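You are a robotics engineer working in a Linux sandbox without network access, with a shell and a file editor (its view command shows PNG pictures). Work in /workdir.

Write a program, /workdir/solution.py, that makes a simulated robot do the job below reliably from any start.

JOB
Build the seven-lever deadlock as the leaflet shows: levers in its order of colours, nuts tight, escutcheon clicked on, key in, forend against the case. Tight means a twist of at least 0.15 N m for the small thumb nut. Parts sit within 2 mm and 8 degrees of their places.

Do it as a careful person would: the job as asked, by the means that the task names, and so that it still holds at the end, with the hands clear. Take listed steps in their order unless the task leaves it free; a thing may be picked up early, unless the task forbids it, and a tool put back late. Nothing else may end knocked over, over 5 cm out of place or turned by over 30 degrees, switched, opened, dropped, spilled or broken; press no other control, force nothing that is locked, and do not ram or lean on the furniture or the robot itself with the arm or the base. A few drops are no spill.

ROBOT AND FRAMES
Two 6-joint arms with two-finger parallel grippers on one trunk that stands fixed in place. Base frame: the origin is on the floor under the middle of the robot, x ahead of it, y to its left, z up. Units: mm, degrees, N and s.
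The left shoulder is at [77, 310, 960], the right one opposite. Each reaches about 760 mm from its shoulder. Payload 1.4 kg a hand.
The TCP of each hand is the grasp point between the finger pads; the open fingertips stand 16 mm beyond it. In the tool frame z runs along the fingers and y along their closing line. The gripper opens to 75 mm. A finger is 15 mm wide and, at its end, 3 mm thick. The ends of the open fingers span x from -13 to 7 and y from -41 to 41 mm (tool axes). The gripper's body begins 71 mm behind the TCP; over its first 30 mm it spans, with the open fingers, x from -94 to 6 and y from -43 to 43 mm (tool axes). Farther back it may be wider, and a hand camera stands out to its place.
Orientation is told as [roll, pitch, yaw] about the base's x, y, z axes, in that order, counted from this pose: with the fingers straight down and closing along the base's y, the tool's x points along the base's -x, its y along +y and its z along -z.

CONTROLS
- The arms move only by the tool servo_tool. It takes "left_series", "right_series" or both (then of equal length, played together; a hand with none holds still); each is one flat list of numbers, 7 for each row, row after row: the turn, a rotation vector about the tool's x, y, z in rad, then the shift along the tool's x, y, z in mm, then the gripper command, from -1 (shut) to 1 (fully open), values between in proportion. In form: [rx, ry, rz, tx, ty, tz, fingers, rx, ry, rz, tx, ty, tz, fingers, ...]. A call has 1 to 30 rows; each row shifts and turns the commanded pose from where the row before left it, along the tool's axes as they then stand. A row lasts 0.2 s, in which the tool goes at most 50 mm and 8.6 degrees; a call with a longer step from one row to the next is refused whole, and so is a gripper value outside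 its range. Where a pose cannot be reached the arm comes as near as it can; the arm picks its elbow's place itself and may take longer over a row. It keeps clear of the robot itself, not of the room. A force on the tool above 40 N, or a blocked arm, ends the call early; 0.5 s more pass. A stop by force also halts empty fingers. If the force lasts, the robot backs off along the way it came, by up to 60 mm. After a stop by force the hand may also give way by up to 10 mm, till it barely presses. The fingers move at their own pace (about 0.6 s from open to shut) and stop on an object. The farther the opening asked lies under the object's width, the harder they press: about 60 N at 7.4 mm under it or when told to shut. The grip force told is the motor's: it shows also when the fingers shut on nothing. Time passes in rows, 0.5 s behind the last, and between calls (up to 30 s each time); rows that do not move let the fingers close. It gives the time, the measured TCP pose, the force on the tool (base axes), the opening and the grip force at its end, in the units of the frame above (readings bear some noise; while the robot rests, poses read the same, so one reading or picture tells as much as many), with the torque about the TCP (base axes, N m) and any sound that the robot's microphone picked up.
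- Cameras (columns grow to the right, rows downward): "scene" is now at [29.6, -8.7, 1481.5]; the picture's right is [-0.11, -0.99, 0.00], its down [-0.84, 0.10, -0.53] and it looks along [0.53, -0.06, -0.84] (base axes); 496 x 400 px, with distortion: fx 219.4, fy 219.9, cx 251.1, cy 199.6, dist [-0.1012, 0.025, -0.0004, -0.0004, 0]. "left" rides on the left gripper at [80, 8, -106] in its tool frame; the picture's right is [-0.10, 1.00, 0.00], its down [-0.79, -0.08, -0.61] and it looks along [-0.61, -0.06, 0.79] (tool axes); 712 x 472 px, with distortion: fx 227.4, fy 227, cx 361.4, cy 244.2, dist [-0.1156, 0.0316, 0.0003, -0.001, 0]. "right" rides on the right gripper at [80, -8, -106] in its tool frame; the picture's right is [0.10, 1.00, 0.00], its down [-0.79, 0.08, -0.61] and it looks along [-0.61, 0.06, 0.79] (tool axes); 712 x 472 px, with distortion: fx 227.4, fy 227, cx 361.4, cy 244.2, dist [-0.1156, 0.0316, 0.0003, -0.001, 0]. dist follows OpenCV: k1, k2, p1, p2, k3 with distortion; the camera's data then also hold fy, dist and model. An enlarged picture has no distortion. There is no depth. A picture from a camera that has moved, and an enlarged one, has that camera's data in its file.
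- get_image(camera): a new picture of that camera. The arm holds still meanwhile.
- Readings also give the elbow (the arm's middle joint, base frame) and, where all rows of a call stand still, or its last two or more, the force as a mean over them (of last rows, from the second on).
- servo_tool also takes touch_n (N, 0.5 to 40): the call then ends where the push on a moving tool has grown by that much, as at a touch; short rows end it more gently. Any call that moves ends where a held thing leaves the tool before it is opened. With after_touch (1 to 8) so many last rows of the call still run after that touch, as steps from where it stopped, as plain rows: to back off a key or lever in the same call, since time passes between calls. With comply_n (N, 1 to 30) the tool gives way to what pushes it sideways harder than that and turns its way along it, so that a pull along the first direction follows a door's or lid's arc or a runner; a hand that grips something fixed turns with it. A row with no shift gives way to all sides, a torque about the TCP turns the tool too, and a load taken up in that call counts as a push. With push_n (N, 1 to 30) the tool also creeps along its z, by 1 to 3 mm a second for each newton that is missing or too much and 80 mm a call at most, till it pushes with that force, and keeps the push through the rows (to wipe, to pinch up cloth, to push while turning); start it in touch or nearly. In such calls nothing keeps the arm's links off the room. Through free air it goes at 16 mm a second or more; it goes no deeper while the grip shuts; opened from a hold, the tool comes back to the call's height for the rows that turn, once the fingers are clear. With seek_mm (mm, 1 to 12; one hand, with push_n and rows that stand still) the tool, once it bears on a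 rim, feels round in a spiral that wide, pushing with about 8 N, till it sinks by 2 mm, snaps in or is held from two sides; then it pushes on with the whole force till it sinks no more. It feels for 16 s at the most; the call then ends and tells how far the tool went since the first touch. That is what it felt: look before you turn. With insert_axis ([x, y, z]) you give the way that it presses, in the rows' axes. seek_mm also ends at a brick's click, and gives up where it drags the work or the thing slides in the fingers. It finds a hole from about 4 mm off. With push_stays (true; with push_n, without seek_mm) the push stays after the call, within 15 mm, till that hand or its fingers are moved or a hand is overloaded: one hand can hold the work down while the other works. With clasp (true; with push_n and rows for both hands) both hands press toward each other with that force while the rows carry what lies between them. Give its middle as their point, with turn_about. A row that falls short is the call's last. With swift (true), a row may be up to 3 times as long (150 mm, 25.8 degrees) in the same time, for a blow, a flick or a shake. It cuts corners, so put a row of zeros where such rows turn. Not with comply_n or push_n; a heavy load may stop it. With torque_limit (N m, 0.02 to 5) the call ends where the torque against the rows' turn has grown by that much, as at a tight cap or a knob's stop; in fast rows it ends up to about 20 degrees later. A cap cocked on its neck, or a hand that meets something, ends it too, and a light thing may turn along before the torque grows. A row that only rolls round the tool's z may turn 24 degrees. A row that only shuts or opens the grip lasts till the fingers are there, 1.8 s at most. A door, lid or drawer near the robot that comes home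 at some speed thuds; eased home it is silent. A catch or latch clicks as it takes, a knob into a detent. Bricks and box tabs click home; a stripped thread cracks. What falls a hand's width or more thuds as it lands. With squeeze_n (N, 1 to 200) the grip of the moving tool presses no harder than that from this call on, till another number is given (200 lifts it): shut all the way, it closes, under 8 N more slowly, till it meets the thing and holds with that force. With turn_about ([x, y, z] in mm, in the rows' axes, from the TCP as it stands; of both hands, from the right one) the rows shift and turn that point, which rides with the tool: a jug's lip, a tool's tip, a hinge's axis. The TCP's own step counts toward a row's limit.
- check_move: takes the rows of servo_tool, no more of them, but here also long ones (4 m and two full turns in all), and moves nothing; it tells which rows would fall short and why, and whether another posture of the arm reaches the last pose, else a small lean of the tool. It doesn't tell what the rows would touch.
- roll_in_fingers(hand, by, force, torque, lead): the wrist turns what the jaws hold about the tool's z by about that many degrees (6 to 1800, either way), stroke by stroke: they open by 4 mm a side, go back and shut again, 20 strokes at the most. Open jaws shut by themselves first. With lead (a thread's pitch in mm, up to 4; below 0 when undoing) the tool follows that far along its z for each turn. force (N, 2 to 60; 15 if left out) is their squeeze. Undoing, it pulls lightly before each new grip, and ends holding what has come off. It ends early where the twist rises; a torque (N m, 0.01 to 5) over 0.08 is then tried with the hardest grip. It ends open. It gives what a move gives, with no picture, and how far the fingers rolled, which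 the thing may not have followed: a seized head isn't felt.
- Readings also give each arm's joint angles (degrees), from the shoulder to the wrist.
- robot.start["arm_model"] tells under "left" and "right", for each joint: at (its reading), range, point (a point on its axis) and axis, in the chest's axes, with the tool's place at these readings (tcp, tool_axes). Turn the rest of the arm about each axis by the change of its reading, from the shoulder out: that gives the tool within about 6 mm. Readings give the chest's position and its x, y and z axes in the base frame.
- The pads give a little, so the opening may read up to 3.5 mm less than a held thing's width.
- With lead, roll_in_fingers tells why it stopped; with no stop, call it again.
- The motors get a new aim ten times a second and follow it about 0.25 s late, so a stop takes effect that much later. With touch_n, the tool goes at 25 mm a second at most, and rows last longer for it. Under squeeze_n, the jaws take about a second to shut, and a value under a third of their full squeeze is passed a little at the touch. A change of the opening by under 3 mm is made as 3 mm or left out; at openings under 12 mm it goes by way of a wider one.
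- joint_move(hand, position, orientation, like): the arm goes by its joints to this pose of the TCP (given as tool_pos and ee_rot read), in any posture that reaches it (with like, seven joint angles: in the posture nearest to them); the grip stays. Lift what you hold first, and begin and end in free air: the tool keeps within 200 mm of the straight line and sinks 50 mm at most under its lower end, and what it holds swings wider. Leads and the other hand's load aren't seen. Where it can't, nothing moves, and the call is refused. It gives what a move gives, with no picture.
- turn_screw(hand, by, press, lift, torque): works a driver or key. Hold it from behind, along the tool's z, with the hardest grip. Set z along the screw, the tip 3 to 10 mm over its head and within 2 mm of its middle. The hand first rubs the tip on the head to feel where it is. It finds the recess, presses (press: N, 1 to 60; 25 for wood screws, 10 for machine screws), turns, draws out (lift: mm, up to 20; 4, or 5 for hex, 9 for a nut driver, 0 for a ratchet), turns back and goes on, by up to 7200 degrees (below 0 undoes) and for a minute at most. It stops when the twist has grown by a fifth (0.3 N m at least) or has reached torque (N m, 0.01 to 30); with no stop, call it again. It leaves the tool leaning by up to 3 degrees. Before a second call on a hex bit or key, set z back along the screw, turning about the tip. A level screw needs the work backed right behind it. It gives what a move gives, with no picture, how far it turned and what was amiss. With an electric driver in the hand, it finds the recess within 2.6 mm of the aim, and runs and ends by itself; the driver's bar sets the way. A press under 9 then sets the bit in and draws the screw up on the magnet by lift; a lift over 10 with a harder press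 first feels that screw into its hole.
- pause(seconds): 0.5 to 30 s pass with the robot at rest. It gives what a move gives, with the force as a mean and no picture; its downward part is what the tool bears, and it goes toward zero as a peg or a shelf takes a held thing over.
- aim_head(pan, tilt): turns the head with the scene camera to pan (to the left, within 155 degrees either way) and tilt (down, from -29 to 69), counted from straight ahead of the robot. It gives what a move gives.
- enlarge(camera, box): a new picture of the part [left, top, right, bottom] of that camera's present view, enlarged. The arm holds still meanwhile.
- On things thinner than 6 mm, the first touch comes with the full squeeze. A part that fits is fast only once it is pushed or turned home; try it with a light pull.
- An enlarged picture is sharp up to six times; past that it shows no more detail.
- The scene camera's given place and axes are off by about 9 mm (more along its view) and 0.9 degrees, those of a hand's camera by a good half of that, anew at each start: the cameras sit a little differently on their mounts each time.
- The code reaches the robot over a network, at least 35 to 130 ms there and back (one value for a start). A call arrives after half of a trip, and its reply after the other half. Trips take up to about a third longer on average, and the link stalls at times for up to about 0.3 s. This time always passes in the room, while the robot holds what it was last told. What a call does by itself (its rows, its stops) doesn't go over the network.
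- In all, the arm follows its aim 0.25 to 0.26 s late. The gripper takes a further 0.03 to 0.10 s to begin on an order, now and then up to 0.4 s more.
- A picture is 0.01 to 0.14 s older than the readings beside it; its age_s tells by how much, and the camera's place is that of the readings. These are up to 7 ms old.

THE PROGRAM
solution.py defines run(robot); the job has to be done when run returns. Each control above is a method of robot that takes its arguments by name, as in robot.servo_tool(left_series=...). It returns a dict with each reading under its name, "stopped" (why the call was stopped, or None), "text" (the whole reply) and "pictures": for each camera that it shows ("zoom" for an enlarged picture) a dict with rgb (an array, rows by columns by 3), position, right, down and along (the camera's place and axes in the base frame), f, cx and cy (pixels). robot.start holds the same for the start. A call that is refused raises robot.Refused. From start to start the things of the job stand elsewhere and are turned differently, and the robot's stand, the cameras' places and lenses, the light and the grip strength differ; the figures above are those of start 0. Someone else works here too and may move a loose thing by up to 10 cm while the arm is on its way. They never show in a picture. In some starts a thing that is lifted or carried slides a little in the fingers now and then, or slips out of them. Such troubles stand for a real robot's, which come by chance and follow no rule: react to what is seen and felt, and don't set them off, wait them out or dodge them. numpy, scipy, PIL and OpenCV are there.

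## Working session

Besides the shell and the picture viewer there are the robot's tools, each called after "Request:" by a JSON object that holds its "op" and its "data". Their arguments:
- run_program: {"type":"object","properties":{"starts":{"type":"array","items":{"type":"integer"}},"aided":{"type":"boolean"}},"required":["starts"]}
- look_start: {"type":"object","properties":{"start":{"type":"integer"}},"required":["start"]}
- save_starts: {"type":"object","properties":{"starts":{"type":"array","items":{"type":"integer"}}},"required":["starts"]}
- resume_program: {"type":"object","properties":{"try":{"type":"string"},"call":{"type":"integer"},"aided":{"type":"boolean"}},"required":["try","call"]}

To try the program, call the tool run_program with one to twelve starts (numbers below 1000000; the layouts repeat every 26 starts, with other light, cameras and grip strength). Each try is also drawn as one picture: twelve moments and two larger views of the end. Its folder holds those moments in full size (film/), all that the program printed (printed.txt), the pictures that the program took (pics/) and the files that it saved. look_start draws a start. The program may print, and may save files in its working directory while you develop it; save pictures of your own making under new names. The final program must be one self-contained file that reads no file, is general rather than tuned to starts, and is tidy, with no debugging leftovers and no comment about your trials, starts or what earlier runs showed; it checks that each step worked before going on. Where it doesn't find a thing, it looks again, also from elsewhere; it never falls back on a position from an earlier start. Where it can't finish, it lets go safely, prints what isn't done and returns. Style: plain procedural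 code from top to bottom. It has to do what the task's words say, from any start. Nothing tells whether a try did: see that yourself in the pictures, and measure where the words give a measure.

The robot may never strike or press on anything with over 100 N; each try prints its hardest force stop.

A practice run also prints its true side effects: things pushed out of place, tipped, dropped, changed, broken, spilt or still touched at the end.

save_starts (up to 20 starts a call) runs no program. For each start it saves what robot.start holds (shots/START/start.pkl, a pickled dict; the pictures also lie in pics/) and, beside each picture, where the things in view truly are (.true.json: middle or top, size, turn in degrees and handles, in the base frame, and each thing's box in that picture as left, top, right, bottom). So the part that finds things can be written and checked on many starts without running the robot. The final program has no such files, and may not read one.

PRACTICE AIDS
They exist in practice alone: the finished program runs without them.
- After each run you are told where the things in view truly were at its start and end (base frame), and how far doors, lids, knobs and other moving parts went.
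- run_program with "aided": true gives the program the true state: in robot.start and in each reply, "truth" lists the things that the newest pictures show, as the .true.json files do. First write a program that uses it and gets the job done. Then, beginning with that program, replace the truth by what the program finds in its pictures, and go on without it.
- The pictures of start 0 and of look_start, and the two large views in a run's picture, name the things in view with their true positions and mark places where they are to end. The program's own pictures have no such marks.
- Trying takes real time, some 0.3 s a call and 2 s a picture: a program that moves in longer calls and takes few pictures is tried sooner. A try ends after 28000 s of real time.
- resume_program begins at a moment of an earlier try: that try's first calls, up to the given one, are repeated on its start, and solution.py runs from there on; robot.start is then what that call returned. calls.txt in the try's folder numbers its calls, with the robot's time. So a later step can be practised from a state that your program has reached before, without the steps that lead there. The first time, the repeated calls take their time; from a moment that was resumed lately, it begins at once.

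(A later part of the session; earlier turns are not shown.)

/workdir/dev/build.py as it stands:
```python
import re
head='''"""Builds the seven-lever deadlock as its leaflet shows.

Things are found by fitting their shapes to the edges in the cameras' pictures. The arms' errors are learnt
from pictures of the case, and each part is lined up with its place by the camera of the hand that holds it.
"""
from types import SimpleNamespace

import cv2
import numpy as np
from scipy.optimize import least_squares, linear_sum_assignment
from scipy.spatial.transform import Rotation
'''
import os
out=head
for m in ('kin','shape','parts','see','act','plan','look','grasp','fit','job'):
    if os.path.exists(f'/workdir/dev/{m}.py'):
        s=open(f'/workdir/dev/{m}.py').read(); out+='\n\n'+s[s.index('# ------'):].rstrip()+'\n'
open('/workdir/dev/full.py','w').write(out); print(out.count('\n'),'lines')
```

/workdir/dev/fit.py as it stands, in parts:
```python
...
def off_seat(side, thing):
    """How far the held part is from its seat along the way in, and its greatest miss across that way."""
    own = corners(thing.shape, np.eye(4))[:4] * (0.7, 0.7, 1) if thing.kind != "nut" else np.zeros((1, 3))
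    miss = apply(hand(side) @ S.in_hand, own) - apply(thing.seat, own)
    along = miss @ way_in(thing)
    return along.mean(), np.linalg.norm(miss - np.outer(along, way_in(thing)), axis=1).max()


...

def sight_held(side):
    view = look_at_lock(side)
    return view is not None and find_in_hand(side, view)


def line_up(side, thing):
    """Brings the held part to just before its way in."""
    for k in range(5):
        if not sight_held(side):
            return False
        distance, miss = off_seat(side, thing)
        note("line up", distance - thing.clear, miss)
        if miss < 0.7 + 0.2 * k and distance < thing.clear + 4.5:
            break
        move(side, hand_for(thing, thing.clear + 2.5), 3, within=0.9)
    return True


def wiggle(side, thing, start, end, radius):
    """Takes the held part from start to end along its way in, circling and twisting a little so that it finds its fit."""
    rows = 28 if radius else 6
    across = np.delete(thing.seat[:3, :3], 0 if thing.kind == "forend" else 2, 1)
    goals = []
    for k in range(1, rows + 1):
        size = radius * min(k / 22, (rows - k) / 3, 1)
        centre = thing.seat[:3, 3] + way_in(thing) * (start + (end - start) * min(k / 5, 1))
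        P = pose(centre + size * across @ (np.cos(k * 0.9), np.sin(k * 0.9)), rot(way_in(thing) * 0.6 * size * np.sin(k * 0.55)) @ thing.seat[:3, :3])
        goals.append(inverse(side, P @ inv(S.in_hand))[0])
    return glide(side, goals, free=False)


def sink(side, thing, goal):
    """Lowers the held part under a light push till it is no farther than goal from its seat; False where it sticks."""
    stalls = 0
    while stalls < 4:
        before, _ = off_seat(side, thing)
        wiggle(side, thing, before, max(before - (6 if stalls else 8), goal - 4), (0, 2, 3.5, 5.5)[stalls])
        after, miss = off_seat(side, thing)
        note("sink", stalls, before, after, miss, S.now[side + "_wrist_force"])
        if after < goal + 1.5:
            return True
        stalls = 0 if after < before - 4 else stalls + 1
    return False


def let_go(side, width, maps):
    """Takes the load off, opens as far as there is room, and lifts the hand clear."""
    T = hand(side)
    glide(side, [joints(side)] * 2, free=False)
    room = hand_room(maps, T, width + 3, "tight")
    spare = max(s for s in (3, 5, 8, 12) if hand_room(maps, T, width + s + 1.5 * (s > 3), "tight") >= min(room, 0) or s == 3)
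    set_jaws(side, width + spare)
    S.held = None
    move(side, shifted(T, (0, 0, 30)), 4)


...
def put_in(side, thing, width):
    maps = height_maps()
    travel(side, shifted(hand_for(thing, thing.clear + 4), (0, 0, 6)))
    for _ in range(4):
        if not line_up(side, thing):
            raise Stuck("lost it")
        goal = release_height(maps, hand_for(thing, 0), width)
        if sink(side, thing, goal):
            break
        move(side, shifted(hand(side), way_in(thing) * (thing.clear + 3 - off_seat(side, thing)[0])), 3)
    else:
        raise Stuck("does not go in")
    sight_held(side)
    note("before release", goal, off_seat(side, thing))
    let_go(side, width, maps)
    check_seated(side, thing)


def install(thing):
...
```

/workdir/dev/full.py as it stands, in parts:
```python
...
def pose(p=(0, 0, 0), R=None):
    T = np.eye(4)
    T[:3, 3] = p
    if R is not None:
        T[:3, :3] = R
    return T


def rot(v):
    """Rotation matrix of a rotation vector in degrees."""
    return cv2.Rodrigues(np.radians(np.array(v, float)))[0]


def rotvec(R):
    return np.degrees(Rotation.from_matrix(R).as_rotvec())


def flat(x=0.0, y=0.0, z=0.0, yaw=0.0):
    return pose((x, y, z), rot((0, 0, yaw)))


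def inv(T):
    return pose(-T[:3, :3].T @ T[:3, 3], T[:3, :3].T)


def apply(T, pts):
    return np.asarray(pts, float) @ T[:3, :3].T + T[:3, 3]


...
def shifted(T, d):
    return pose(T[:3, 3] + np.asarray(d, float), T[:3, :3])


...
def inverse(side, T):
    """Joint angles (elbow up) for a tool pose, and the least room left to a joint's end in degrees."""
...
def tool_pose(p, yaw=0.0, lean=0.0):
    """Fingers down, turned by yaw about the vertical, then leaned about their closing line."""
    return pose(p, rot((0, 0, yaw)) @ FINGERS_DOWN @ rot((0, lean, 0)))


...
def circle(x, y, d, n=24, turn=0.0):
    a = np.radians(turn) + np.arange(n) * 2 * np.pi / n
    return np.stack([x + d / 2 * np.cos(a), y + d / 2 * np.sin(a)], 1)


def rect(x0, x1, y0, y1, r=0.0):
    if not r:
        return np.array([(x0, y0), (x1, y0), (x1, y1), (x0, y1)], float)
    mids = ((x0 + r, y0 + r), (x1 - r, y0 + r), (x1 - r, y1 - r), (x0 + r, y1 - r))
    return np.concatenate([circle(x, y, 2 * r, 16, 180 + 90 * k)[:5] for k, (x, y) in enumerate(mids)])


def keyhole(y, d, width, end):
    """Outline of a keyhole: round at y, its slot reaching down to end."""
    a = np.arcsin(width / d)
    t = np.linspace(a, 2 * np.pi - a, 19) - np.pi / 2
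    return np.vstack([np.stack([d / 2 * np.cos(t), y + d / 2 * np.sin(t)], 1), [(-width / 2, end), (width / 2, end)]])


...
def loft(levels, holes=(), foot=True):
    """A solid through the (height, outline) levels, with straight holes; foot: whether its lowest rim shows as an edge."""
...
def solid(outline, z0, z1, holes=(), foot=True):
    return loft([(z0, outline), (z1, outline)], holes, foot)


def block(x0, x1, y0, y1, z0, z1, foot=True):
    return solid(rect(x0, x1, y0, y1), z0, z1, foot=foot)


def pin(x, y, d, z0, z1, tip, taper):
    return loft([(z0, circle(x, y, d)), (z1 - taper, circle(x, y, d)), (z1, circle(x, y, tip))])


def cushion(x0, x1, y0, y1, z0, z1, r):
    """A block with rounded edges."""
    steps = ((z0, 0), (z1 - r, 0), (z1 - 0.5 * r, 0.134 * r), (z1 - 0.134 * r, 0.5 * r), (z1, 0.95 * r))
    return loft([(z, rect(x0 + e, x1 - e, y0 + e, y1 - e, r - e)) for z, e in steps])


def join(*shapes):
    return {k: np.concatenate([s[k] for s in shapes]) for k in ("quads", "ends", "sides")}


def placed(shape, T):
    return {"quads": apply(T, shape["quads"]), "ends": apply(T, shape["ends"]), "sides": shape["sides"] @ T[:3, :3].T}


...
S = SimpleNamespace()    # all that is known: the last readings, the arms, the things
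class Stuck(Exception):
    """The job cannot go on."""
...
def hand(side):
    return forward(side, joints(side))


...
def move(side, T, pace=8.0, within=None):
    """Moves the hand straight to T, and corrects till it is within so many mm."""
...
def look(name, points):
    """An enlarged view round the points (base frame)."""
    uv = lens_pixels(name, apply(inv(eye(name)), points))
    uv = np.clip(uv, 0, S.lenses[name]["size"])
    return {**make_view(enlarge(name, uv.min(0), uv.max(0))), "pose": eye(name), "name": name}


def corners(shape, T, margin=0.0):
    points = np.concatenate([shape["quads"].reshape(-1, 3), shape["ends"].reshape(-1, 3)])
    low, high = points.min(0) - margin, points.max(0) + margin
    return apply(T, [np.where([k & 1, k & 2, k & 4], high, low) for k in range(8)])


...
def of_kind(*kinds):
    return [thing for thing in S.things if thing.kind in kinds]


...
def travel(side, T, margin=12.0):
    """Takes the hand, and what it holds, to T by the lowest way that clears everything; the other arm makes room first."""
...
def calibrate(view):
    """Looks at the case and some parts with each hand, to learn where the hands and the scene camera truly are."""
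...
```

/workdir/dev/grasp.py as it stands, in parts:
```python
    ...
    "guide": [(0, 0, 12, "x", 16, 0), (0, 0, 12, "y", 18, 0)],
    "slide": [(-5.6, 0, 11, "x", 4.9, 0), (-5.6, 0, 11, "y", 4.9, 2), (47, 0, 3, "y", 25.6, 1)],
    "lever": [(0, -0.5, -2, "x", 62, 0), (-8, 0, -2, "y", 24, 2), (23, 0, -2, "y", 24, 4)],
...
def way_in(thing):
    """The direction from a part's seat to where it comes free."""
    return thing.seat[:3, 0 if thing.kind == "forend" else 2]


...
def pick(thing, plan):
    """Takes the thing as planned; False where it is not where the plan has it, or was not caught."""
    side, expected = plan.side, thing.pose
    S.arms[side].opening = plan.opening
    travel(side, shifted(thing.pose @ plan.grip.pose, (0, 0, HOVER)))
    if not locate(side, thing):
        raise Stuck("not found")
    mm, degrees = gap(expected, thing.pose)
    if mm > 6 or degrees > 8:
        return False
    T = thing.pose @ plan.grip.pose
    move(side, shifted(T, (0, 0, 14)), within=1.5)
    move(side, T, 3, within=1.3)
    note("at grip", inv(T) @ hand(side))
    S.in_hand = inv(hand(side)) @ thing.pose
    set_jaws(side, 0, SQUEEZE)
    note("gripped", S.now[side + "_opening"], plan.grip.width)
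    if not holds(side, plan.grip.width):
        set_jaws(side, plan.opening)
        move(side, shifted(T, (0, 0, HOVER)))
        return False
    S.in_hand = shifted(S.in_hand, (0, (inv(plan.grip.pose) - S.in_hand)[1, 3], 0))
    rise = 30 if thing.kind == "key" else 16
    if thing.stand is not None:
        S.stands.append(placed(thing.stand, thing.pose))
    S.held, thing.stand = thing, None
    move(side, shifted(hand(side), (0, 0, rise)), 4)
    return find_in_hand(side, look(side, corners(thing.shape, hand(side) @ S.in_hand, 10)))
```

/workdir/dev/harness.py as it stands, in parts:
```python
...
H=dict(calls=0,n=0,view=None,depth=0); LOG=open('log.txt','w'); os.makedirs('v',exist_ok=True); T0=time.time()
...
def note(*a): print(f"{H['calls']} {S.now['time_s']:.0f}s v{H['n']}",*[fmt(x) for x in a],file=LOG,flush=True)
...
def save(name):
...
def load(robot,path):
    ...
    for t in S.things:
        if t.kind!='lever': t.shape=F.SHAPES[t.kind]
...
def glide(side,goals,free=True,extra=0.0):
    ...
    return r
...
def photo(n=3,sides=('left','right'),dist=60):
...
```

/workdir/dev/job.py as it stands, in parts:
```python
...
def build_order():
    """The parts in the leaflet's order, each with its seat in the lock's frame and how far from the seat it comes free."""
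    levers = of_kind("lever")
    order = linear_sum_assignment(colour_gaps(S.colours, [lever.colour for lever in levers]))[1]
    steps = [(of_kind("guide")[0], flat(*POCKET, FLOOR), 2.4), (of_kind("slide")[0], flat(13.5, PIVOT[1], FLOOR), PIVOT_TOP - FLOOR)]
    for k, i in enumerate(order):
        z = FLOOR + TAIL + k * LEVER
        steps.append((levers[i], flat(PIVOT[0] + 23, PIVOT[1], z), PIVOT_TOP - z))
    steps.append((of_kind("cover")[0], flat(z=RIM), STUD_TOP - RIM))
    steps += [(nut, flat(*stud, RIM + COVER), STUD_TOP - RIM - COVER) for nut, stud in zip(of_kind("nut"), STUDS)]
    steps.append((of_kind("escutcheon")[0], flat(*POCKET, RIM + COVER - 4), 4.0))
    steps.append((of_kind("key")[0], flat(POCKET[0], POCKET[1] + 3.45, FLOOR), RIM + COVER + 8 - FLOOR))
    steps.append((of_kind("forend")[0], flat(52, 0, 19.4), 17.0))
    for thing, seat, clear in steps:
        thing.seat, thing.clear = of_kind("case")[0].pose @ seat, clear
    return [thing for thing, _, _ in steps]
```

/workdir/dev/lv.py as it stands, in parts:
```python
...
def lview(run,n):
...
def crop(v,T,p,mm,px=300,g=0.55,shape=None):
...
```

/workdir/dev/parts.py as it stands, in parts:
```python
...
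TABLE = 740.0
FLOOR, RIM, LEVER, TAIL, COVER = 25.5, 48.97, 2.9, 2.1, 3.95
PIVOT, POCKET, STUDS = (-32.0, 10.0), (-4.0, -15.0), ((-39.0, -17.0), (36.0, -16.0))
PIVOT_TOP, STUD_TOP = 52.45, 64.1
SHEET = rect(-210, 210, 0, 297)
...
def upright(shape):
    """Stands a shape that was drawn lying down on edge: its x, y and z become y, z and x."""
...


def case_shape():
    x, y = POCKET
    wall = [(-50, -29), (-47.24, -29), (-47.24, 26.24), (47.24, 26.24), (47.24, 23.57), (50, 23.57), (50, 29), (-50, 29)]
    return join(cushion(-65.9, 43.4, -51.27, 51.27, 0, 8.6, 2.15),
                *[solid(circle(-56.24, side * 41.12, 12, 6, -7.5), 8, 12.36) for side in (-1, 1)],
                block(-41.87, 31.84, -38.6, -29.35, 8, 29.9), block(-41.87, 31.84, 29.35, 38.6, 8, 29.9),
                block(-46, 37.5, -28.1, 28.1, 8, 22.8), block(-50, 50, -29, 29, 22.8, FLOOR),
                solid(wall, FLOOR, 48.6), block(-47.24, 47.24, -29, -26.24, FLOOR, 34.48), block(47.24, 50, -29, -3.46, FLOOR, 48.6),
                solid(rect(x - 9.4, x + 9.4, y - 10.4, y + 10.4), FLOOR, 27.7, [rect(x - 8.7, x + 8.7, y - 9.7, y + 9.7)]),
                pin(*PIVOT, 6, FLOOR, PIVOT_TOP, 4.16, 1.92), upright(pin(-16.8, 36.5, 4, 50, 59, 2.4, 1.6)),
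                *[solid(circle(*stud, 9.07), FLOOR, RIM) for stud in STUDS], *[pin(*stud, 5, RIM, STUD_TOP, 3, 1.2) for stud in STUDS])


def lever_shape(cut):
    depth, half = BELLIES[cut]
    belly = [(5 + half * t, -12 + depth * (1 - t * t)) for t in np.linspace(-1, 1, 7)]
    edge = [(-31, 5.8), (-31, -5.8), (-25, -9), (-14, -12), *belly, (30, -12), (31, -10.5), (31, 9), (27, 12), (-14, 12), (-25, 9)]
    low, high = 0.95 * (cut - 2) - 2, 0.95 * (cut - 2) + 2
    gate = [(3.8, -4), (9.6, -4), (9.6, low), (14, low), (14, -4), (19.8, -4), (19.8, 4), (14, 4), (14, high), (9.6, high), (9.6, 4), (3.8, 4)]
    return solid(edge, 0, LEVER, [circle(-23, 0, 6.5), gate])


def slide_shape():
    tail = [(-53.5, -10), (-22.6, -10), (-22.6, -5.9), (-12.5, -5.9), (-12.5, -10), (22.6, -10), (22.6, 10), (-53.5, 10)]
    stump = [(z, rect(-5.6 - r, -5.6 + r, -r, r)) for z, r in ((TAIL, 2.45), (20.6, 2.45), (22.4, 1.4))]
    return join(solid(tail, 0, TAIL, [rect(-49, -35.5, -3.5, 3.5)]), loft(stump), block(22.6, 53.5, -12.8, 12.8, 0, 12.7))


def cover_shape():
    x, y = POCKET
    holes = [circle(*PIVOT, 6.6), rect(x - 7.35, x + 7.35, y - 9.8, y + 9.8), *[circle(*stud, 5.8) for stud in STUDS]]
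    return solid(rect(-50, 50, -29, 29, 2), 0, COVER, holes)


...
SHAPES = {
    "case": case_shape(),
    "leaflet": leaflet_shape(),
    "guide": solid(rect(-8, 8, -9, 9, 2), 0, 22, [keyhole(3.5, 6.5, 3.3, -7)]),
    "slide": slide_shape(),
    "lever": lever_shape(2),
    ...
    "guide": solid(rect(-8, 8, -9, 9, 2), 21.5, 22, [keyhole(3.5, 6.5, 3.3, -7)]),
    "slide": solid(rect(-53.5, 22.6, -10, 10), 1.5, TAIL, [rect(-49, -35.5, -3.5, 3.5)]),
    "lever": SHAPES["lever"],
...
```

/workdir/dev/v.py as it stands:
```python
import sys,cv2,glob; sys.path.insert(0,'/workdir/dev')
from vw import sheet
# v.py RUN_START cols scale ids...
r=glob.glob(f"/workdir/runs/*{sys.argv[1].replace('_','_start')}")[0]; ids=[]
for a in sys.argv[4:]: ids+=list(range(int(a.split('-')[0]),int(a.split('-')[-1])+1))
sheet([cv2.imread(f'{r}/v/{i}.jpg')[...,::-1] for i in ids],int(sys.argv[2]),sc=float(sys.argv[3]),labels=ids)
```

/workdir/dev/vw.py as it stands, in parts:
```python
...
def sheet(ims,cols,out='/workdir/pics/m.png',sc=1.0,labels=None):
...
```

Request:
{"op": "resume_program", "data": {"try": "015_start4", "call": 141}}

```text
start 4: the program ran to its end; ended at 362 s after 15 calls; force stops 0; side effects: none; picture: runs/016_start4/film.png
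truly, at the start (base frame, mm): deadlock slide middle [294.0, 26.0, 751.0], turned 102.0 degrees; key guide middle [452.0, -313.0, 751.0], turned 174.0 degrees; deadlock lever middle [365.0, 241.0, 759.0], turned 179.0 degrees; deadlock lever middle [513.0, 305.0, 759.0], turned -177.0 degrees; deadlock lever middle [371.0, 357.0, 759.0], turned 178.0 degrees; deadlock lever middle [526.0, 190.0, 759.0], turned -172.0 degrees; deadlock lever middle [362.0, 183.0, 759.0], turned 174.0 degrees; deadlock lever middle [368.0, 299.0, 759.0], turned 178.0 degrees; deadlock lever middle [520.0, 247.0, 759.0], turned -172.0 degrees; deadlock cover middle [344.0, -174.0, 760.0], turned -121.0 degrees; deadlock key middle [538.0, -81.0, 781.0], turned -104.0 degrees; deadlock forend middle [547.0, -292.0, 763.0], turned -98.0 degrees; small thumb nut middle [262.0, -148.0, 745.0], turned -124.0 degrees; small thumb nut middle [476.0, -383.0, 745.0], turned -64.0 degrees; keyhole escutcheon middle [373.0, -308.0, 746.0], turned -67.0 degrees; cover rest middle [344.0, -174.0, 749.0], turned -121.0 degrees
truly, at the end (base frame, mm): deadlock slide middle [445.0, -18.0, 776.0], turned -90.0 degrees; key guide middle [420.0, -1.0, 776.0], turned -90.0 degrees; deadlock lever middle [365.0, 241.0, 759.0], turned 179.0 degrees; deadlock lever middle [513.0, 305.0, 759.0], turned -177.0 degrees; deadlock lever middle [371.0, 357.0, 759.0], turned 178.0 degrees; deadlock lever middle [526.0, 190.0, 759.0], turned -172.0 degrees; deadlock lever middle [362.0, 183.0, 759.0], turned 174.0 degrees; deadlock lever middle [368.0, 299.0, 759.0], turned 178.0 degrees; deadlock lever middle [520.0, 247.0, 759.0], turned -172.0 degrees; deadlock cover middle [344.0, -174.0, 760.0], turned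 -121.0 degrees; deadlock key middle [538.0, -81.0, 781.0], turned -104.0 degrees; deadlock forend middle [547.0, -292.0, 763.0], turned -98.0 degrees; small thumb nut middle [262.0, -148.0, 745.0], turned -124.0 degrees; small thumb nut middle [476.0, -383.0, 745.0], turned -64.0 degrees; keyhole escutcheon middle [373.0, -308.0, 746.0], turned -67.0 degrees; key stand middle [535.0, -80.0, 754.0], turned -104.0 degrees
```

```bash
cd /workdir; cat runs/016_start4/log.txt | cut -c1-150 | head; python3 dev/v.py 16_4 3 0.66 39-44
```

```text
145 329s v39 lock 0.55 [2.3 -0.5 -0.5|-0.3 -0.0 -0.3]
147 333s v40 lock 0.57 [-0.3 -0.2 0.6|0.2 -0.0 0.1]
149 340s v41 lock 0.59 [0.8 -0.0 -0.7|-0.4 -0.0 0.0]
152 351s v42 lock 0.52 [-2.4 0.5 -1.3|0.1 -0.1 0.1]
154 355s v43 lock 0.51 [-0.7 0.2 -0.5|0.4 -0.1 0.0]
156 362s v44 lock 0.58 [-0.7 -0.4 -0.4|-0.3 0.3 0.4]
```

```bash
cd /workdir/dev; cat > c4.py <<'E'
from lv import *
ims=[]; sh=join(SHAPES['case'],placed(SHAPES['slide'],flat(13.5,10,FLOOR)),placed(SHAPES['guide'],flat(-4,-15,FLOOR)))
for n in range(39,45):
    v=lview('16_4',n); T=v['fits'][0][1]; ims.append(crop(v,T,(10,0,35),62,460,shape=sh if n in(40,42,44) else None))
sheet(ims,3)
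E
python3 c4.py
```

```text
(no output)
```

View /workdir/pics/m.png

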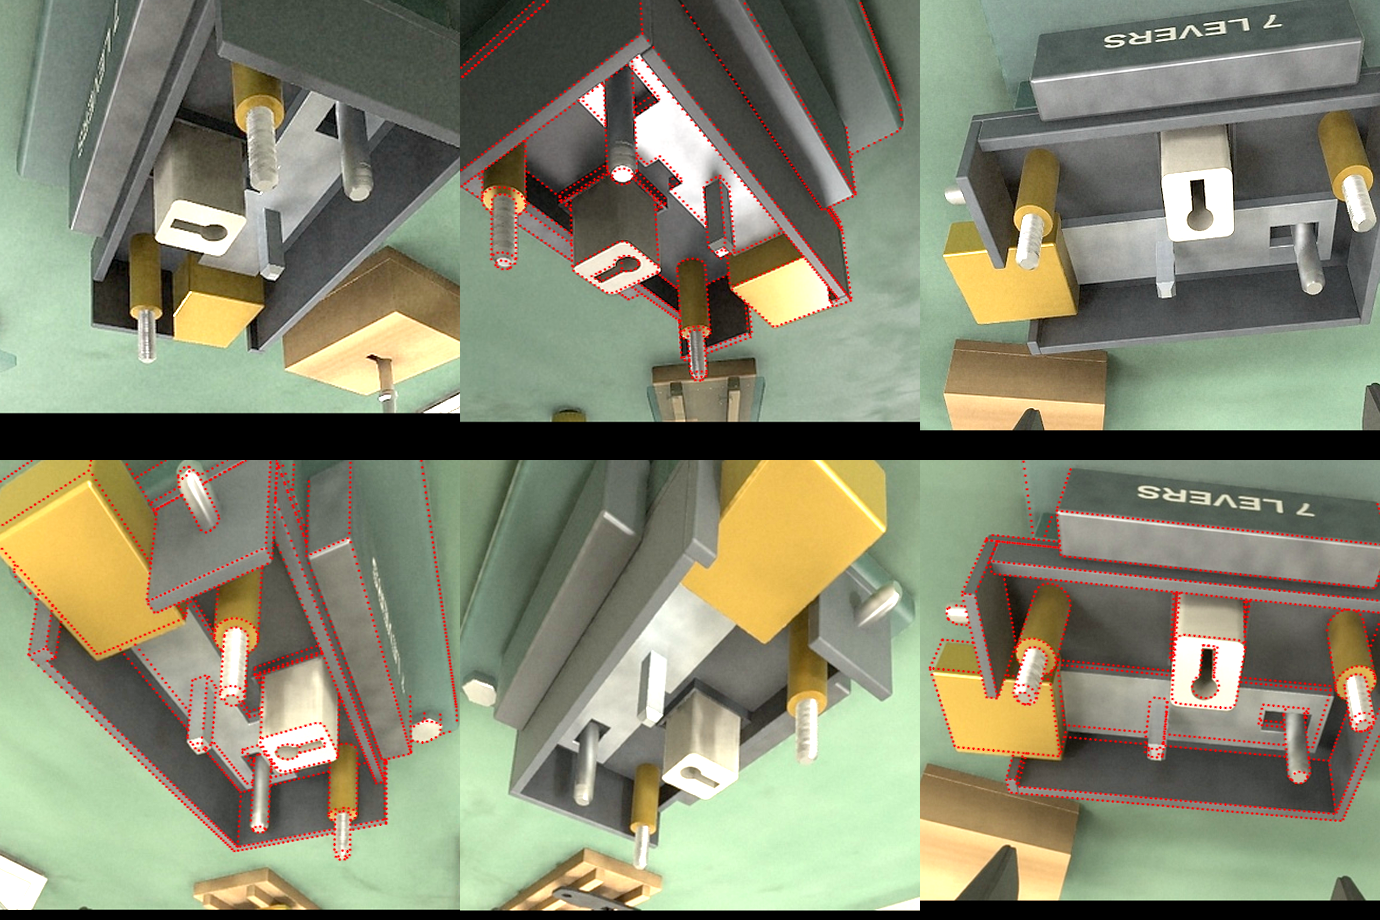

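```bash
cd /workdir/dev; cat > c6.py <<'E'
from lv import *
obs=[[v,v['fits'][0][1],None] for v in [lview('16_4',n) for n in range(39,45)]+[lview('15_4',38)]]
def G(p): return type('P',(),p)
def build(p):
    g=G(p); tail=[(g.x0,-g.w),(g.n0,-g.w),(g.n0,g.ny),(g.n1,g.ny),(g.n1,-g.w),(g.h0,-g.w),(g.h0,g.w),(g.x0,g.w)]
    stump=[(z,rect(g.sx-a,g.sx+a,-b,b)) for z,a,b in ((g.t,g.a,g.b),(g.sz,g.a,g.b),(g.top,g.a1,g.b1))]
    sl=join(solid(tail,0,g.t,[rect(g.s0,g.s1,-g.sw,g.sw)]),loft(stump),block(g.h0,g.x1,-g.hw,g.hw,0,g.hz))
    gd=solid(rect(-g.ga,g.ga,-g.gb,g.gb,2),0,g.gh,[keyhole(g.ky,g.kd,g.kw,g.ke)])
    return join(SHAPES['case'],placed(sl,flat(13.5,g.y,FLOOR)),placed(gd,flat(g.gx,g.gy,FLOOR)))
par=dict(x0=-54,x1=53,y=10.1,w=10,n0=-23,n1=-13,ny=-6,h0=22,sx=-6,t=3,a=2,b=2,sz=21,top=23,a1=1.4,b1=1.4,s0=-49.5,s1=-36,sw=3.5,hw=13,hz=14,ga=8,gb=9,gh=22,ky=3.5,kd=6.5,kw=3.3,ke=-7,gx=-4,gy=-15)
sh=calibrate(build,par,list(par),obs,iters=(8,8,6,6,4,3,2,1.5,1.2,1,1),sig=1.2,spread=(.3,.3,.5,1,1,1))
sheet([crop(v,T,(10,0,35),55,460,shape=sh) for v,T,_ in obs[:6]],3)
E
python3 c6.py
```

```text
0.64 0.62 0.74 0.64 0.65 0.73 0.78 
x0=-54.36, x1=52.70, y=10.46, w=10.02, n0=-23.47(0.2), n1=-13.14(0.2), ny=-6.00(0.2), h0=21.92, sx=-6.31, t=3.94, a=2.44, b=2.41, sz=21.31(0.5), top=22.89(0.2), a1=1.48(0.2), b1=1.44(0.2), s0=-49.86(0.2), s1=-36.27, sw=3.50, hw=12.86, hz=13.80, ga=8.07, gb=9.05, gh=22.50, ky=3.51, kd=6.44, kw=3.25, ke=-6.95(0.2), gx=-3.65, gy=-14.75
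```

View /workdir/pics/m.png

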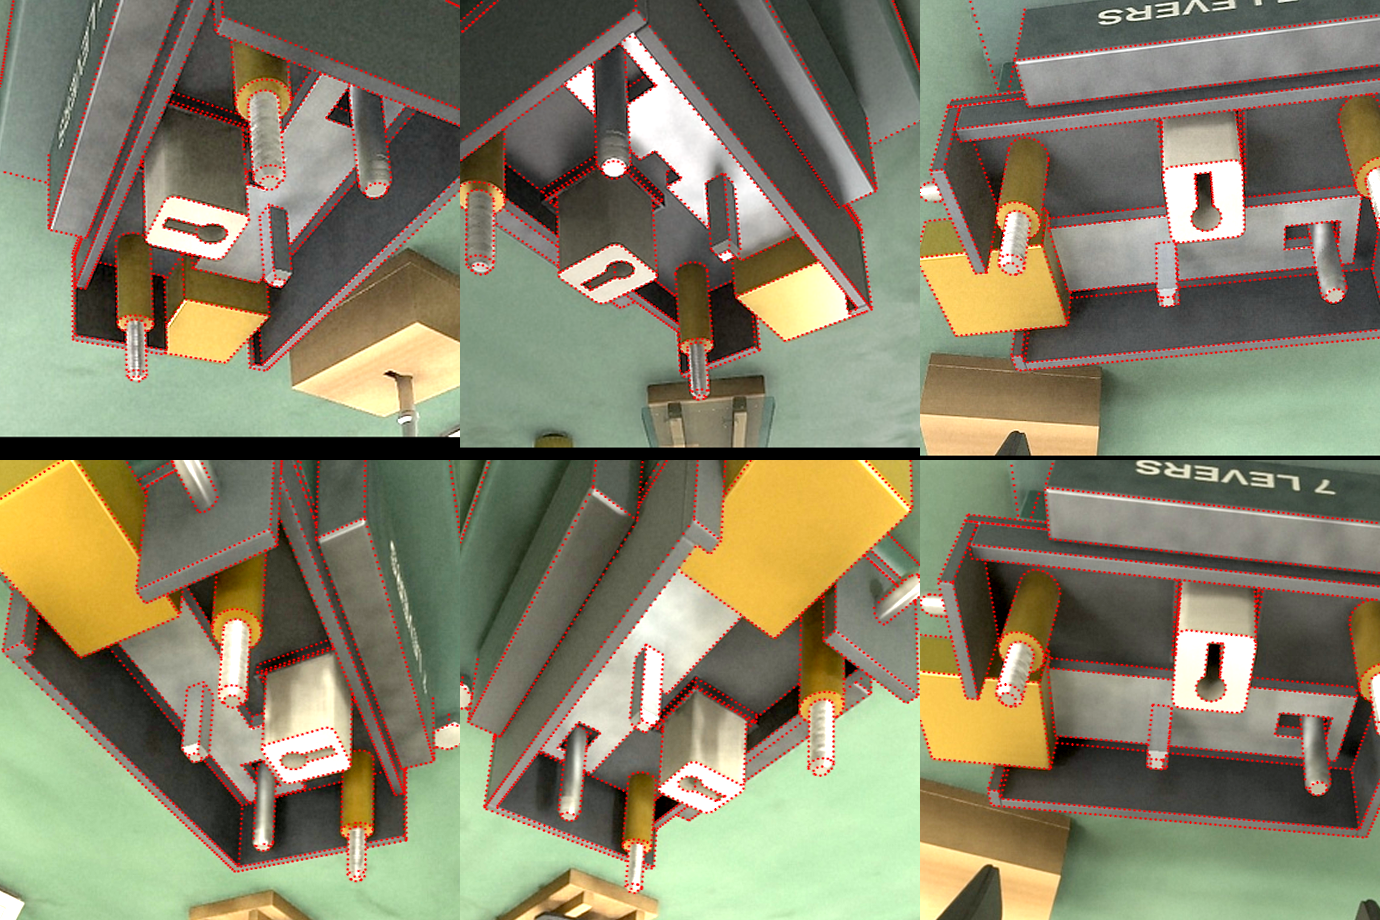

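```bash
cd /workdir/dev; python3 - <<'E'
s=open('parts.py').read()
s=s.replace("FLOOR, RIM, LEVER, TAIL, COVER = 25.5, 48.97, 2.9, 2.1, 3.95","FLOOR, RIM, LEVER, TAIL, COVER = 25.0, 48.0, 2.7, 3.45, 3.95")
s=s.replace("PIVOT_TOP, STUD_TOP = 52.45, 64.1","PIVOT_TOP, STUD_TOP = 51.4, 63.1")
old=s[s.index("    return join(cushion(-65.9"):s.index("def lever_shape")]
new='''    return join(cushion(-65.9, 43.4, -51.27, 51.27, -0.5, 7.6, 2.15),
                *[solid(circle(-56.24, side * 41.12, 12, 6, -7.5), 7, 11.36) for side in (-1, 1)],
                block(-41.87, 31.84, -38.6, -29.35, 7, 28.9), block(-41.87, 31.84, 29.35, 38.6, 7, 28.9),
                block(-46, 37.5, -28.1, 28.1, 7, 21.8), block(-50, 50, -29, 29, 21.8, FLOOR),
                solid(wall, FLOOR, 47.6), block(-47.24, 47.24, -29, -26.24, FLOOR, 33.5), block(47.24, 50, -29, -3.4, FLOOR, 47.6),
                solid(rect(x - 9.6, x + 9.6, y - 10.6, y + 10.6), FLOOR, FLOOR + 4, [rect(x - 8.9, x + 8.9, y - 9.9, y + 9.9)]),
                pin(*PIVOT, 6, FLOOR, PIVOT_TOP, 4.16, 1.92), upright(pin(-16.8, 35.5, 4, 50, 59, 2.4, 1.6)),
                *[solid(circle(*stud, 9.07), FLOOR, RIM) for stud in STUDS], *[pin(*stud, 5, RIM, STUD_TOP, 3, 1.2) for stud in STUDS])


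'''
s=s.replace(old,new)
old=s[s.index("def slide_shape"):s.index("def cover_shape")]
new='''def slide_shape():
    tail = [(-53.5, -10), (-22.6, -10), (-22.6, -6), (-12.3, -6), (-12.3, -10), (22.75, -10), (22.75, 10), (-53.5, 10)]
    stump = [(z, rect(-5.5 - r, -5.5 + r, -r, r)) for z, r in ((TAIL, 2.43), (20.8, 2.43), (22.4, 1.45))]
    return join(solid(tail, 0, TAIL, [rect(-49, -35.45, -3.5, 3.5)]), loft(stump), block(22.75, 53.5, -12.85, 12.85, 0, 13.3))


'''
s=s.replace(old,new)
s=s.replace('rect(-53.5, 22.6, -10, 10), 1.5, TAIL','rect(-53.5, 22.75, -10, 10), 3, TAIL')
open('parts.py','w').write(s)
s=open('job.py').read()
s=s.replace("flat(*POCKET, FLOOR), 2.4)","flat(*POCKET, FLOOR), 4.0)").replace("flat(52, 0, 19.4)","flat(52, 0, 18.5)")
open('job.py','w').write(s)

s=open('fit.py').read()
old=s[s.index("def line_up"):s.index("def wiggle")]
new='''def peck(side, thing, aim, depth):
    """Brings the held part up to its way in, always from the same side, and on to depth before aim; gives the arm's miss."""
    def at(distance):
        return inverse(side, shifted(aim, way_in(thing) * distance) @ inv(S.in_hand))[0]

    start, entry = at(thing.clear + 4.5), at(thing.clear)
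    aside = np.where(start - entry < -0.05, -1, 1) * (0.4, 0, 0, 0, 0.3, 1.0)
    goals = [start + aside * s for s in (0, 0.5, 1, 1, 0.5, 0, 0)]
    glide(side, goals + [at(d) for d in np.linspace(thing.clear + 4.5, depth, 8)[1:]], free=False)
    return hand(side) @ S.in_hand


def feed_in(side, thing):
    """Tries the held part at its way in, correcting each try by the last, till it enters."""
    lead, turn, way = np.zeros(3), 0.0, way_in(thing)
    across = np.delete(thing.seat[:3, :3], 0 if thing.kind == "forend" else 2, 1)
    for k in range(16):
        spiral = 0.4 * np.sqrt(max(k - 3, 0)) * across @ (np.cos(2.4 * k), np.sin(2.4 * k))
        aim = pose(thing.seat[:3, 3] + spiral + lead, rot(way * turn) @ thing.seat[:3, :3])
        depth = thing.clear + (-6 if k else 2)
        P = peck(side, thing, aim, depth)
        miss = P[:3, 3] - thing.seat[:3, 3] - spiral
        lead -= 0.8 * (miss - way * (miss @ way - (0 if k else miss @ way - depth)))
        turn -= 0.8 * rotvec(P[:3, :3] @ thing.seat[:3, :3].T) @ way
        if not sight_held(side):
            return False
        note("peck", k, off_seat(side, thing)[0] - thing.clear, inv(thing.seat) @ hand(side) @ S.in_hand, lead, S.now[side + "_wrist_force"])
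        if k and off_seat(side, thing)[0] < thing.clear - 2.2:
            return True
    return False


'''
s=s.replace(old,new)
old=s[s.index("def sink"):s.index("def let_go")]
new='''def sink(side, thing, goal):
    """Lowers the held part under a light push till it is no farther than goal from its seat; False where it sticks."""
    stalls, after = 0, off_seat(side, thing)[0]
    while after > goal + 1.2:
        if stalls == 3:
            return False
        before = after
        wiggle(side, thing, before, max(before - 9, goal - 4), (0, 3, 6)[stalls])
        after, miss = off_seat(side, thing)
        note("sink", stalls, before, after, miss, S.now[side + "_wrist_force"])
        stalls = 0 if after < before - 4 else stalls + 1
    return True


'''
s=s.replace(old,new)
s=s.replace('''        if not line_up(side, thing):
            raise Stuck("lost it")''','''        if not (sight_held(side) and feed_in(side, thing)):
            raise Stuck("lost it")''')
s=s.replace("    sight_held(side)\n    note(\"before release\"","    note(\"before release\"")
open('fit.py','w').write(s)
s=open('grasp.py').read()
s=s.replace("move(side, shifted(T, (0, 0, 14)), within=1.5)","move(side, shifted(T, (0, 0, 14)), within=2.0)").replace("(-5.6, 0, 11,","(-5.5, 0, 11,")
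open('grasp.py','w').write(s)
E
grep -n "lead -= " fit.py; python3 build.py; cat > ../solution.py <<'E'
import sys; sys.path.insert(0,'/workdir/dev')
from harness import *
@guard
def run(robot):
    load(robot,'/workdir/runs/011_start4/cp_54.pkl'); S.order=F.build_order()
    for t in S.order[:9]:
        F.install(t); save(t.kind)
    photo(2)
E
```

```text
46:        lead -= 0.8 * (miss - way * (miss @ way - (0 if k else miss @ way - depth)))
1432 lines
```

Request:
{"op": "resume_program", "data": {"try": "011_start4", "call": 54}}

```text
start 4: the program ran to its end; ended at 318 s after 96 calls; force stops 0; side effects: lev lever0 is still touched; picture: runs/017_start4/film.png
truly, at the start (base frame, mm): deadlock slide middle [294.0, 26.0, 751.0], turned 102.0 degrees; key guide middle [452.0, -313.0, 751.0], turned 174.0 degrees; deadlock lever middle [365.0, 241.0, 759.0], turned 179.0 degrees; deadlock lever middle [513.0, 305.0, 759.0], turned -177.0 degrees; deadlock lever middle [371.0, 357.0, 759.0], turned 178.0 degrees; deadlock lever middle [526.0, 190.0, 759.0], turned -172.0 degrees; deadlock lever middle [362.0, 183.0, 759.0], turned 174.0 degrees; deadlock lever middle [368.0, 299.0, 759.0], turned 178.0 degrees; deadlock lever middle [520.0, 247.0, 759.0], turned -172.0 degrees; deadlock cover middle [344.0, -174.0, 760.0], turned -121.0 degrees; deadlock key middle [538.0, -81.0, 781.0], turned -104.0 degrees; deadlock forend middle [547.0, -292.0, 763.0], turned -98.0 degrees; small thumb nut middle [262.0, -148.0, 745.0], turned -124.0 degrees; small thumb nut middle [476.0, -383.0, 745.0], turned -64.0 degrees; keyhole escutcheon middle [373.0, -308.0, 746.0], turned -67.0 degrees; cover rest middle [344.0, -174.0, 749.0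], turned -121.0 degrees
truly, at the end (base frame, mm): deadlock slide middle [445.0, -19.0, 776.0], turned -90.0 degrees; key guide middle [420.0, -1.0, 776.0], turned -90.0 degrees; deadlock lever middle [444.0, 4.0, 794.0], turned -91.0 degrees; deadlock lever middle [513.0, 305.0, 759.0], turned -177.0 degrees; deadlock lever middle [371.0, 357.0, 759.0], turned 178.0 degrees; deadlock lever middle [526.0, 190.0, 759.0], turned -172.0 degrees; deadlock lever middle [362.0, 183.0, 759.0], turned 174.0 degrees; deadlock lever middle [368.0, 299.0, 759.0], turned 178.0 degrees; deadlock lever middle [520.0, 247.0, 759.0], turned -172.0 degrees; deadlock cover middle [344.0, -174.0, 760.0], turned -121.0 degrees; deadlock key middle [538.0, -81.0, 781.0], turned -104.0 degrees; deadlock forend middle [547.0, -292.0, 763.0], turned -98.0 degrees; small thumb nut middle [262.0, -148.0, 745.0], turned -124.0 degrees; small thumb nut middle [476.0, -383.0, 745.0], turned -64.0 degrees; keyhole escutcheon middle [373.0, -308.0, 746.0], turned -67.0 degrees; key stand middle [535.0, -80.0, 754.0], turned -104.0 degrees
Traceback (most recent call last):
  File "/workdir/dev/harness.py", line 61, in run
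    try: f(robot)
         ~^^^^^^^
  File "solution.py", line 7, in run
    F.install(t); save(t.kind)
    ~~~~~~~~~^^^
  File "/workdir/dev/full.py", line 1386, in install
    return put_in(plan.side, thing, plan.grip.width)
  File "/workdir/dev/full.py", line 1372, in put_in
    raise Stuck("does not go in")
full.Stuck: does not go in
```

```bash
cd /workdir; cat > dev/lg.sh <<'E'
#!/bin/bash
# lg.sh RUN [grep -v pattern]
f=$(ls -d /workdir/runs/*${1/_/_start})/log.txt
grep -vE "${2:- lock | in hand }" $f | cut -d' ' -f1,3- | cut -c1-${3:-130}
E
chmod +x dev/lg.sh; dev/lg.sh 17_4 | head -120
```

```text
54 v17 plan guide right [0.0 0.4 28.0|127.3 -127.3 -0.0] 0.00 0.00 0.00 34.00 None
56 v18 locate guide (0.93 0.66) [2.3 -0.2 -1.5|-0.1 -0.2 4.7]
59 v18 at grip [-0.8 0.5 -0.7|-0.1 0.1 -0.1]
60 v18 gripped 15.30 16.00
67 v21 peck 0 0.64 [-0.7 -2.7 4.6|-0.1 -0.3 -0.1] [1.2 0.5 0.8] (1.80 2.10 1.20)
69 v22 peck 1 -2.80 [0.3 -0.3 1.2|0.1 -0.0 0.0] [1.6 0.7 0.8] (2.10 1.40 2.50)
70 v22 sink 0 1.20 1.00 0.55 (1.30 1.10 4.20)
70 v22 before release 0 (1.00 0.55)
75 v23 seated guide 0.87 [0.2 0.1 0.7|0.3 -0.0 0.2]
75 v23 CHECKPOINT guide real 34
75 v23 plan slide right [49.5 0.0 19.3|-0.0 -168.0 -0.0] 12.00 2.46 3.06 43.60 None
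77 v24 locate slide (0.86) [1.0 0.1 3.4|-0.0 0.3 0.6]
79 v24 at grip [0.7 0.7 0.1|-0.5 0.3 0.1]
80 v24 gripped 25.50 25.60
87 v27 peck 0 1.19 [1.3 -1.0 27.6|0.1 -0.4 0.2] [0.6 1.3 0.9] (0.40 0.60 0.00)
89 v28 peck 1 -6.06 [0.4 -0.5 20.3|-0.1 -0.2 -0.1] [1.  1.3 0.9] (-1.10 0.30 -0.80)
90 v28 sink 0 20.34 11.46 0.83 (1.00 0.30 0.00)
91 v28 sink 0 11.46 1.98 1.45 (0.00 0.10 -1.10)
92 v28 sink 0 1.98 -0.11 0.40 (-0.50 0.10 1.90)
92 v28 before release 0 (-0.11 0.40)
97 v29 seated slide 0.89 [0.2 -0.2 0.5|-0.2 0.2 -0.0]
97 v29 CHECKPOINT slide real 70
97 v29 plan lever left [-0.0 -1.8 14.6|-122.0 122.0 10.7] 10.00 0.40 4.50 75 None
101 v30 locate lever (0.73) [0.3 1.2 -2.8|-0.2 0.1 -0.2]
105 v30 at grip [-0.1 0.5 -0.3|0.1 0.1 -0.1]
106 v30 gripped 61.00 62.00
113 v33 peck 0 0.51 [0.9 -1.7 23.5|0.4 0.3 -0.3] [ 0.4 -0.6  1. ] (-0.40 0.10 -0.40)
115 v34 peck 1 -3.14 [0.4 -0.0 19.8|0.2 0.0 0.1] [ 0.4 -0.2  1. ] (-0.60 0.00 0.70)
116 v34 sink 0 19.81 8.36 0.34 (0.40 -0.80 -0.70)
117 v34 sink 0 8.36 7.17 0.41 (1.60 -1.20 4.20)
118 v34 sink 1 7.17 6.85 0.57 (-4.20 1.30 2.20)
119 v34 sink 2 6.85 6.23 0.94 (-3.00 0.70 2.40)
123 v36 peck 0 1.08 [0.6 -1.9 24.0|-0.1 0.1 -0.1] [ 1.6 -0.2  0.9] (-1.00 0.80 0.10)
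125 v37 peck 1 -5.21 [-0.2 0.5 17.7|0.1 -0.0 0.1] [ 1.1 -0.4  0.9] (-2.30 -0.30 1.80)
126 v37 sink 0 17.74 9.05 1.18 (-1.00 0.50 0.60)
127 v37 sink 0 9.05 6.37 0.78 (-1.30 0.50 3.80)
128 v37 sink 1 6.37 6.73 0.46 (0.30 -0.60 -0.60)
129 v37 sink 2 6.73 5.92 0.71 (-2.80 1.30 1.90)
133 v39 peck 0 1.31 [0.4 -1.9 24.3|0.0 0.1 -0.1] [ 1.2 -0.   0.8] (-1.30 0.60 -0.40)
135 v40 peck 1 -8.03 [-0.2 -0.3 14.9|-0.1 0.1 -0.0] [ 1.3 -0.4  0.8] (3.30 -2.10 -1.60)
136 v40 sink 0 14.92 6.27 0.75 (0.90 -0.30 0.00)
137 v40 sink 0 6.27 5.43 0.81 (0.20 -1.00 4.40)
138 v40 sink 1 5.43 5.25 1.04 (-3.60 1.30 0.50)
139 v40 sink 2 5.25 5.66 0.84 (-1.20 -0.10 1.50)
143 v42 peck 0 1.28 [1.4 -1.1 24.2|0.2 0.2 -0.0] [0.9 0.8 0.7] (1.10 -1.20 -0.20)
145 v43 peck 1 -6.66 [-0.1 0.2 16.3|0.1 0.0 -0.2] [1.  0.5 0.7] (1.30 -1.80 -0.10)
146 v43 sink 0 16.29 6.64 1.61 (4.70 -4.00 -0.10)
147 v43 sink 0 6.64 5.36 1.01 (-1.00 -0.30 3.20)
148 v43 sink 1 5.36 5.27 0.64 (-1.80 0.20 1.40)
149 v43 sink 2 5.27 4.90 1.24 (-3.70 2.30 0.50)
Traceback recent call last):
 File "/workdir/dev/harness.py", line 61, in run
   try: f(robot)
        ~^^^^^^^
 File "solution.py", line 7, in run
   F.install(t); save(t.kind)
   ~~~~~~~~~^^^
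 File "/workdir/dev/full.py", line 1386, in install
   return put_in(plan.side, thing, plan.grip.width)
 File "/workdir/dev/full.py", line 1372, in put_in
   raise Stuck("does not go in")
full.Stuck: not go in
```

```bash
cd /workdir; cat > solution.py <<'E'
import sys; sys.path.insert(0,'/workdir/dev')
from harness import *
@guard
def run(robot):
    load(robot,'/workdir/runs/017_start4/cp_97.pkl'); H['calls']=117
    case=F.of_kind('case')[0]; p=F.apply(case.pose,(-10,12,42))
    v=F.look('left',F.corners(F.SHAPES['case'],case.pose,(4,-8,0)))
    S.working=None
    for T in (F.tool_pose((470,-190,830),-90,-45),F.tool_pose((560,-130,830),-40,-45)):
        for yaw in range(-180,180,15):
            pass
    for P in ((500,-150,850),(380,-170,840)):
        best=None
        for yaw in range(-180,180,10):
            for lean in (0,-15,-30,15):
                T=F.tool_pose(P,yaw,lean); q,room=F.inverse('right',T); C=T@S.arms['right'].mount; d=F.apply(F.inv(C),p)
                if room>6 and d[2]>0 and C[1,3]<-120:
                    c=np.hypot(*d[:2])/d[2]
                    if best is None or c<best[0]: best=(c,T)
        F.travel('right',best[1]); F.look('right',F.corners(F.SHAPES['case'],case.pose,(0,-10,10)))
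E
```

```text
(no output)
```

Request:
{"op": "resume_program", "data": {"try": "017_start4", "call": 117}}

```text
start 4: the program ran to its end; ended at 236 s after 8 calls; force stops 0; side effects: lev lever0 is still touched; picture: runs/018_start4/film.png
truly, at the start (base frame, mm): deadlock slide middle [294.0, 26.0, 751.0], turned 102.0 degrees; key guide middle [452.0, -313.0, 751.0], turned 174.0 degrees; deadlock lever middle [365.0, 241.0, 759.0], turned 179.0 degrees; deadlock lever middle [513.0, 305.0, 759.0], turned -177.0 degrees; deadlock lever middle [371.0, 357.0, 759.0], turned 178.0 degrees; deadlock lever middle [526.0, 190.0, 759.0], turned -172.0 degrees; deadlock lever middle [362.0, 183.0, 759.0], turned 174.0 degrees; deadlock lever middle [368.0, 299.0, 759.0], turned 178.0 degrees; deadlock lever middle [520.0, 247.0, 759.0], turned -172.0 degrees; deadlock cover middle [344.0, -174.0, 760.0], turned -121.0 degrees; deadlock key middle [538.0, -81.0, 781.0], turned -104.0 degrees; deadlock forend middle [547.0, -292.0, 763.0], turned -98.0 degrees; small thumb nut middle [262.0, -148.0, 745.0], turned -124.0 degrees; small thumb nut middle [476.0, -383.0, 745.0], turned -64.0 degrees; keyhole escutcheon middle [373.0, -308.0, 746.0], turned -67.0 degrees; cover rest middle [344.0, -174.0, 749.0], turned -121.0 degrees
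truly, at the end (base frame, mm): deadlock slide middle [445.0, -18.0, 776.0], turned -90.0 degrees; key guide middle [420.0, -1.0, 776.0], turned -90.0 degrees; deadlock lever middle [445.0, 4.0, 778.0], turned -90.0 degrees; deadlock lever middle [513.0, 305.0, 759.0], turned -177.0 degrees; deadlock lever middle [371.0, 357.0, 759.0], turned 178.0 degrees; deadlock lever middle [526.0, 190.0, 759.0], turned -172.0 degrees; deadlock lever middle [362.0, 183.0, 759.0], turned 174.0 degrees; deadlock lever middle [368.0, 299.0, 759.0], turned 178.0 degrees; deadlock lever middle [520.0, 247.0, 759.0], turned -172.0 degrees; deadlock cover middle [344.0, -174.0, 760.0], turned -121.0 degrees; deadlock key middle [538.0, -81.0, 781.0], turned -104.0 degrees; deadlock forend middle [547.0, -292.0, 763.0], turned -98.0 degrees; small thumb nut middle [262.0, -148.0, 745.0], turned -124.0 degrees; small thumb nut middle [476.0, -383.0, 745.0], turned -64.0 degrees; keyhole escutcheon middle [373.0, -308.0, 746.0], turned -67.0 degrees; cover rest middle [344.0, -174.0, 749.0], turned -121.0 degrees
```

```bash
cd /workdir; ls runs/018_start4/v; python3 dev/v.py 18_4 2 0.9 30 31 32
```

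```text
30.jpg
30.pkl
31.jpg
31.pkl
32.jpg
32.pkl
```

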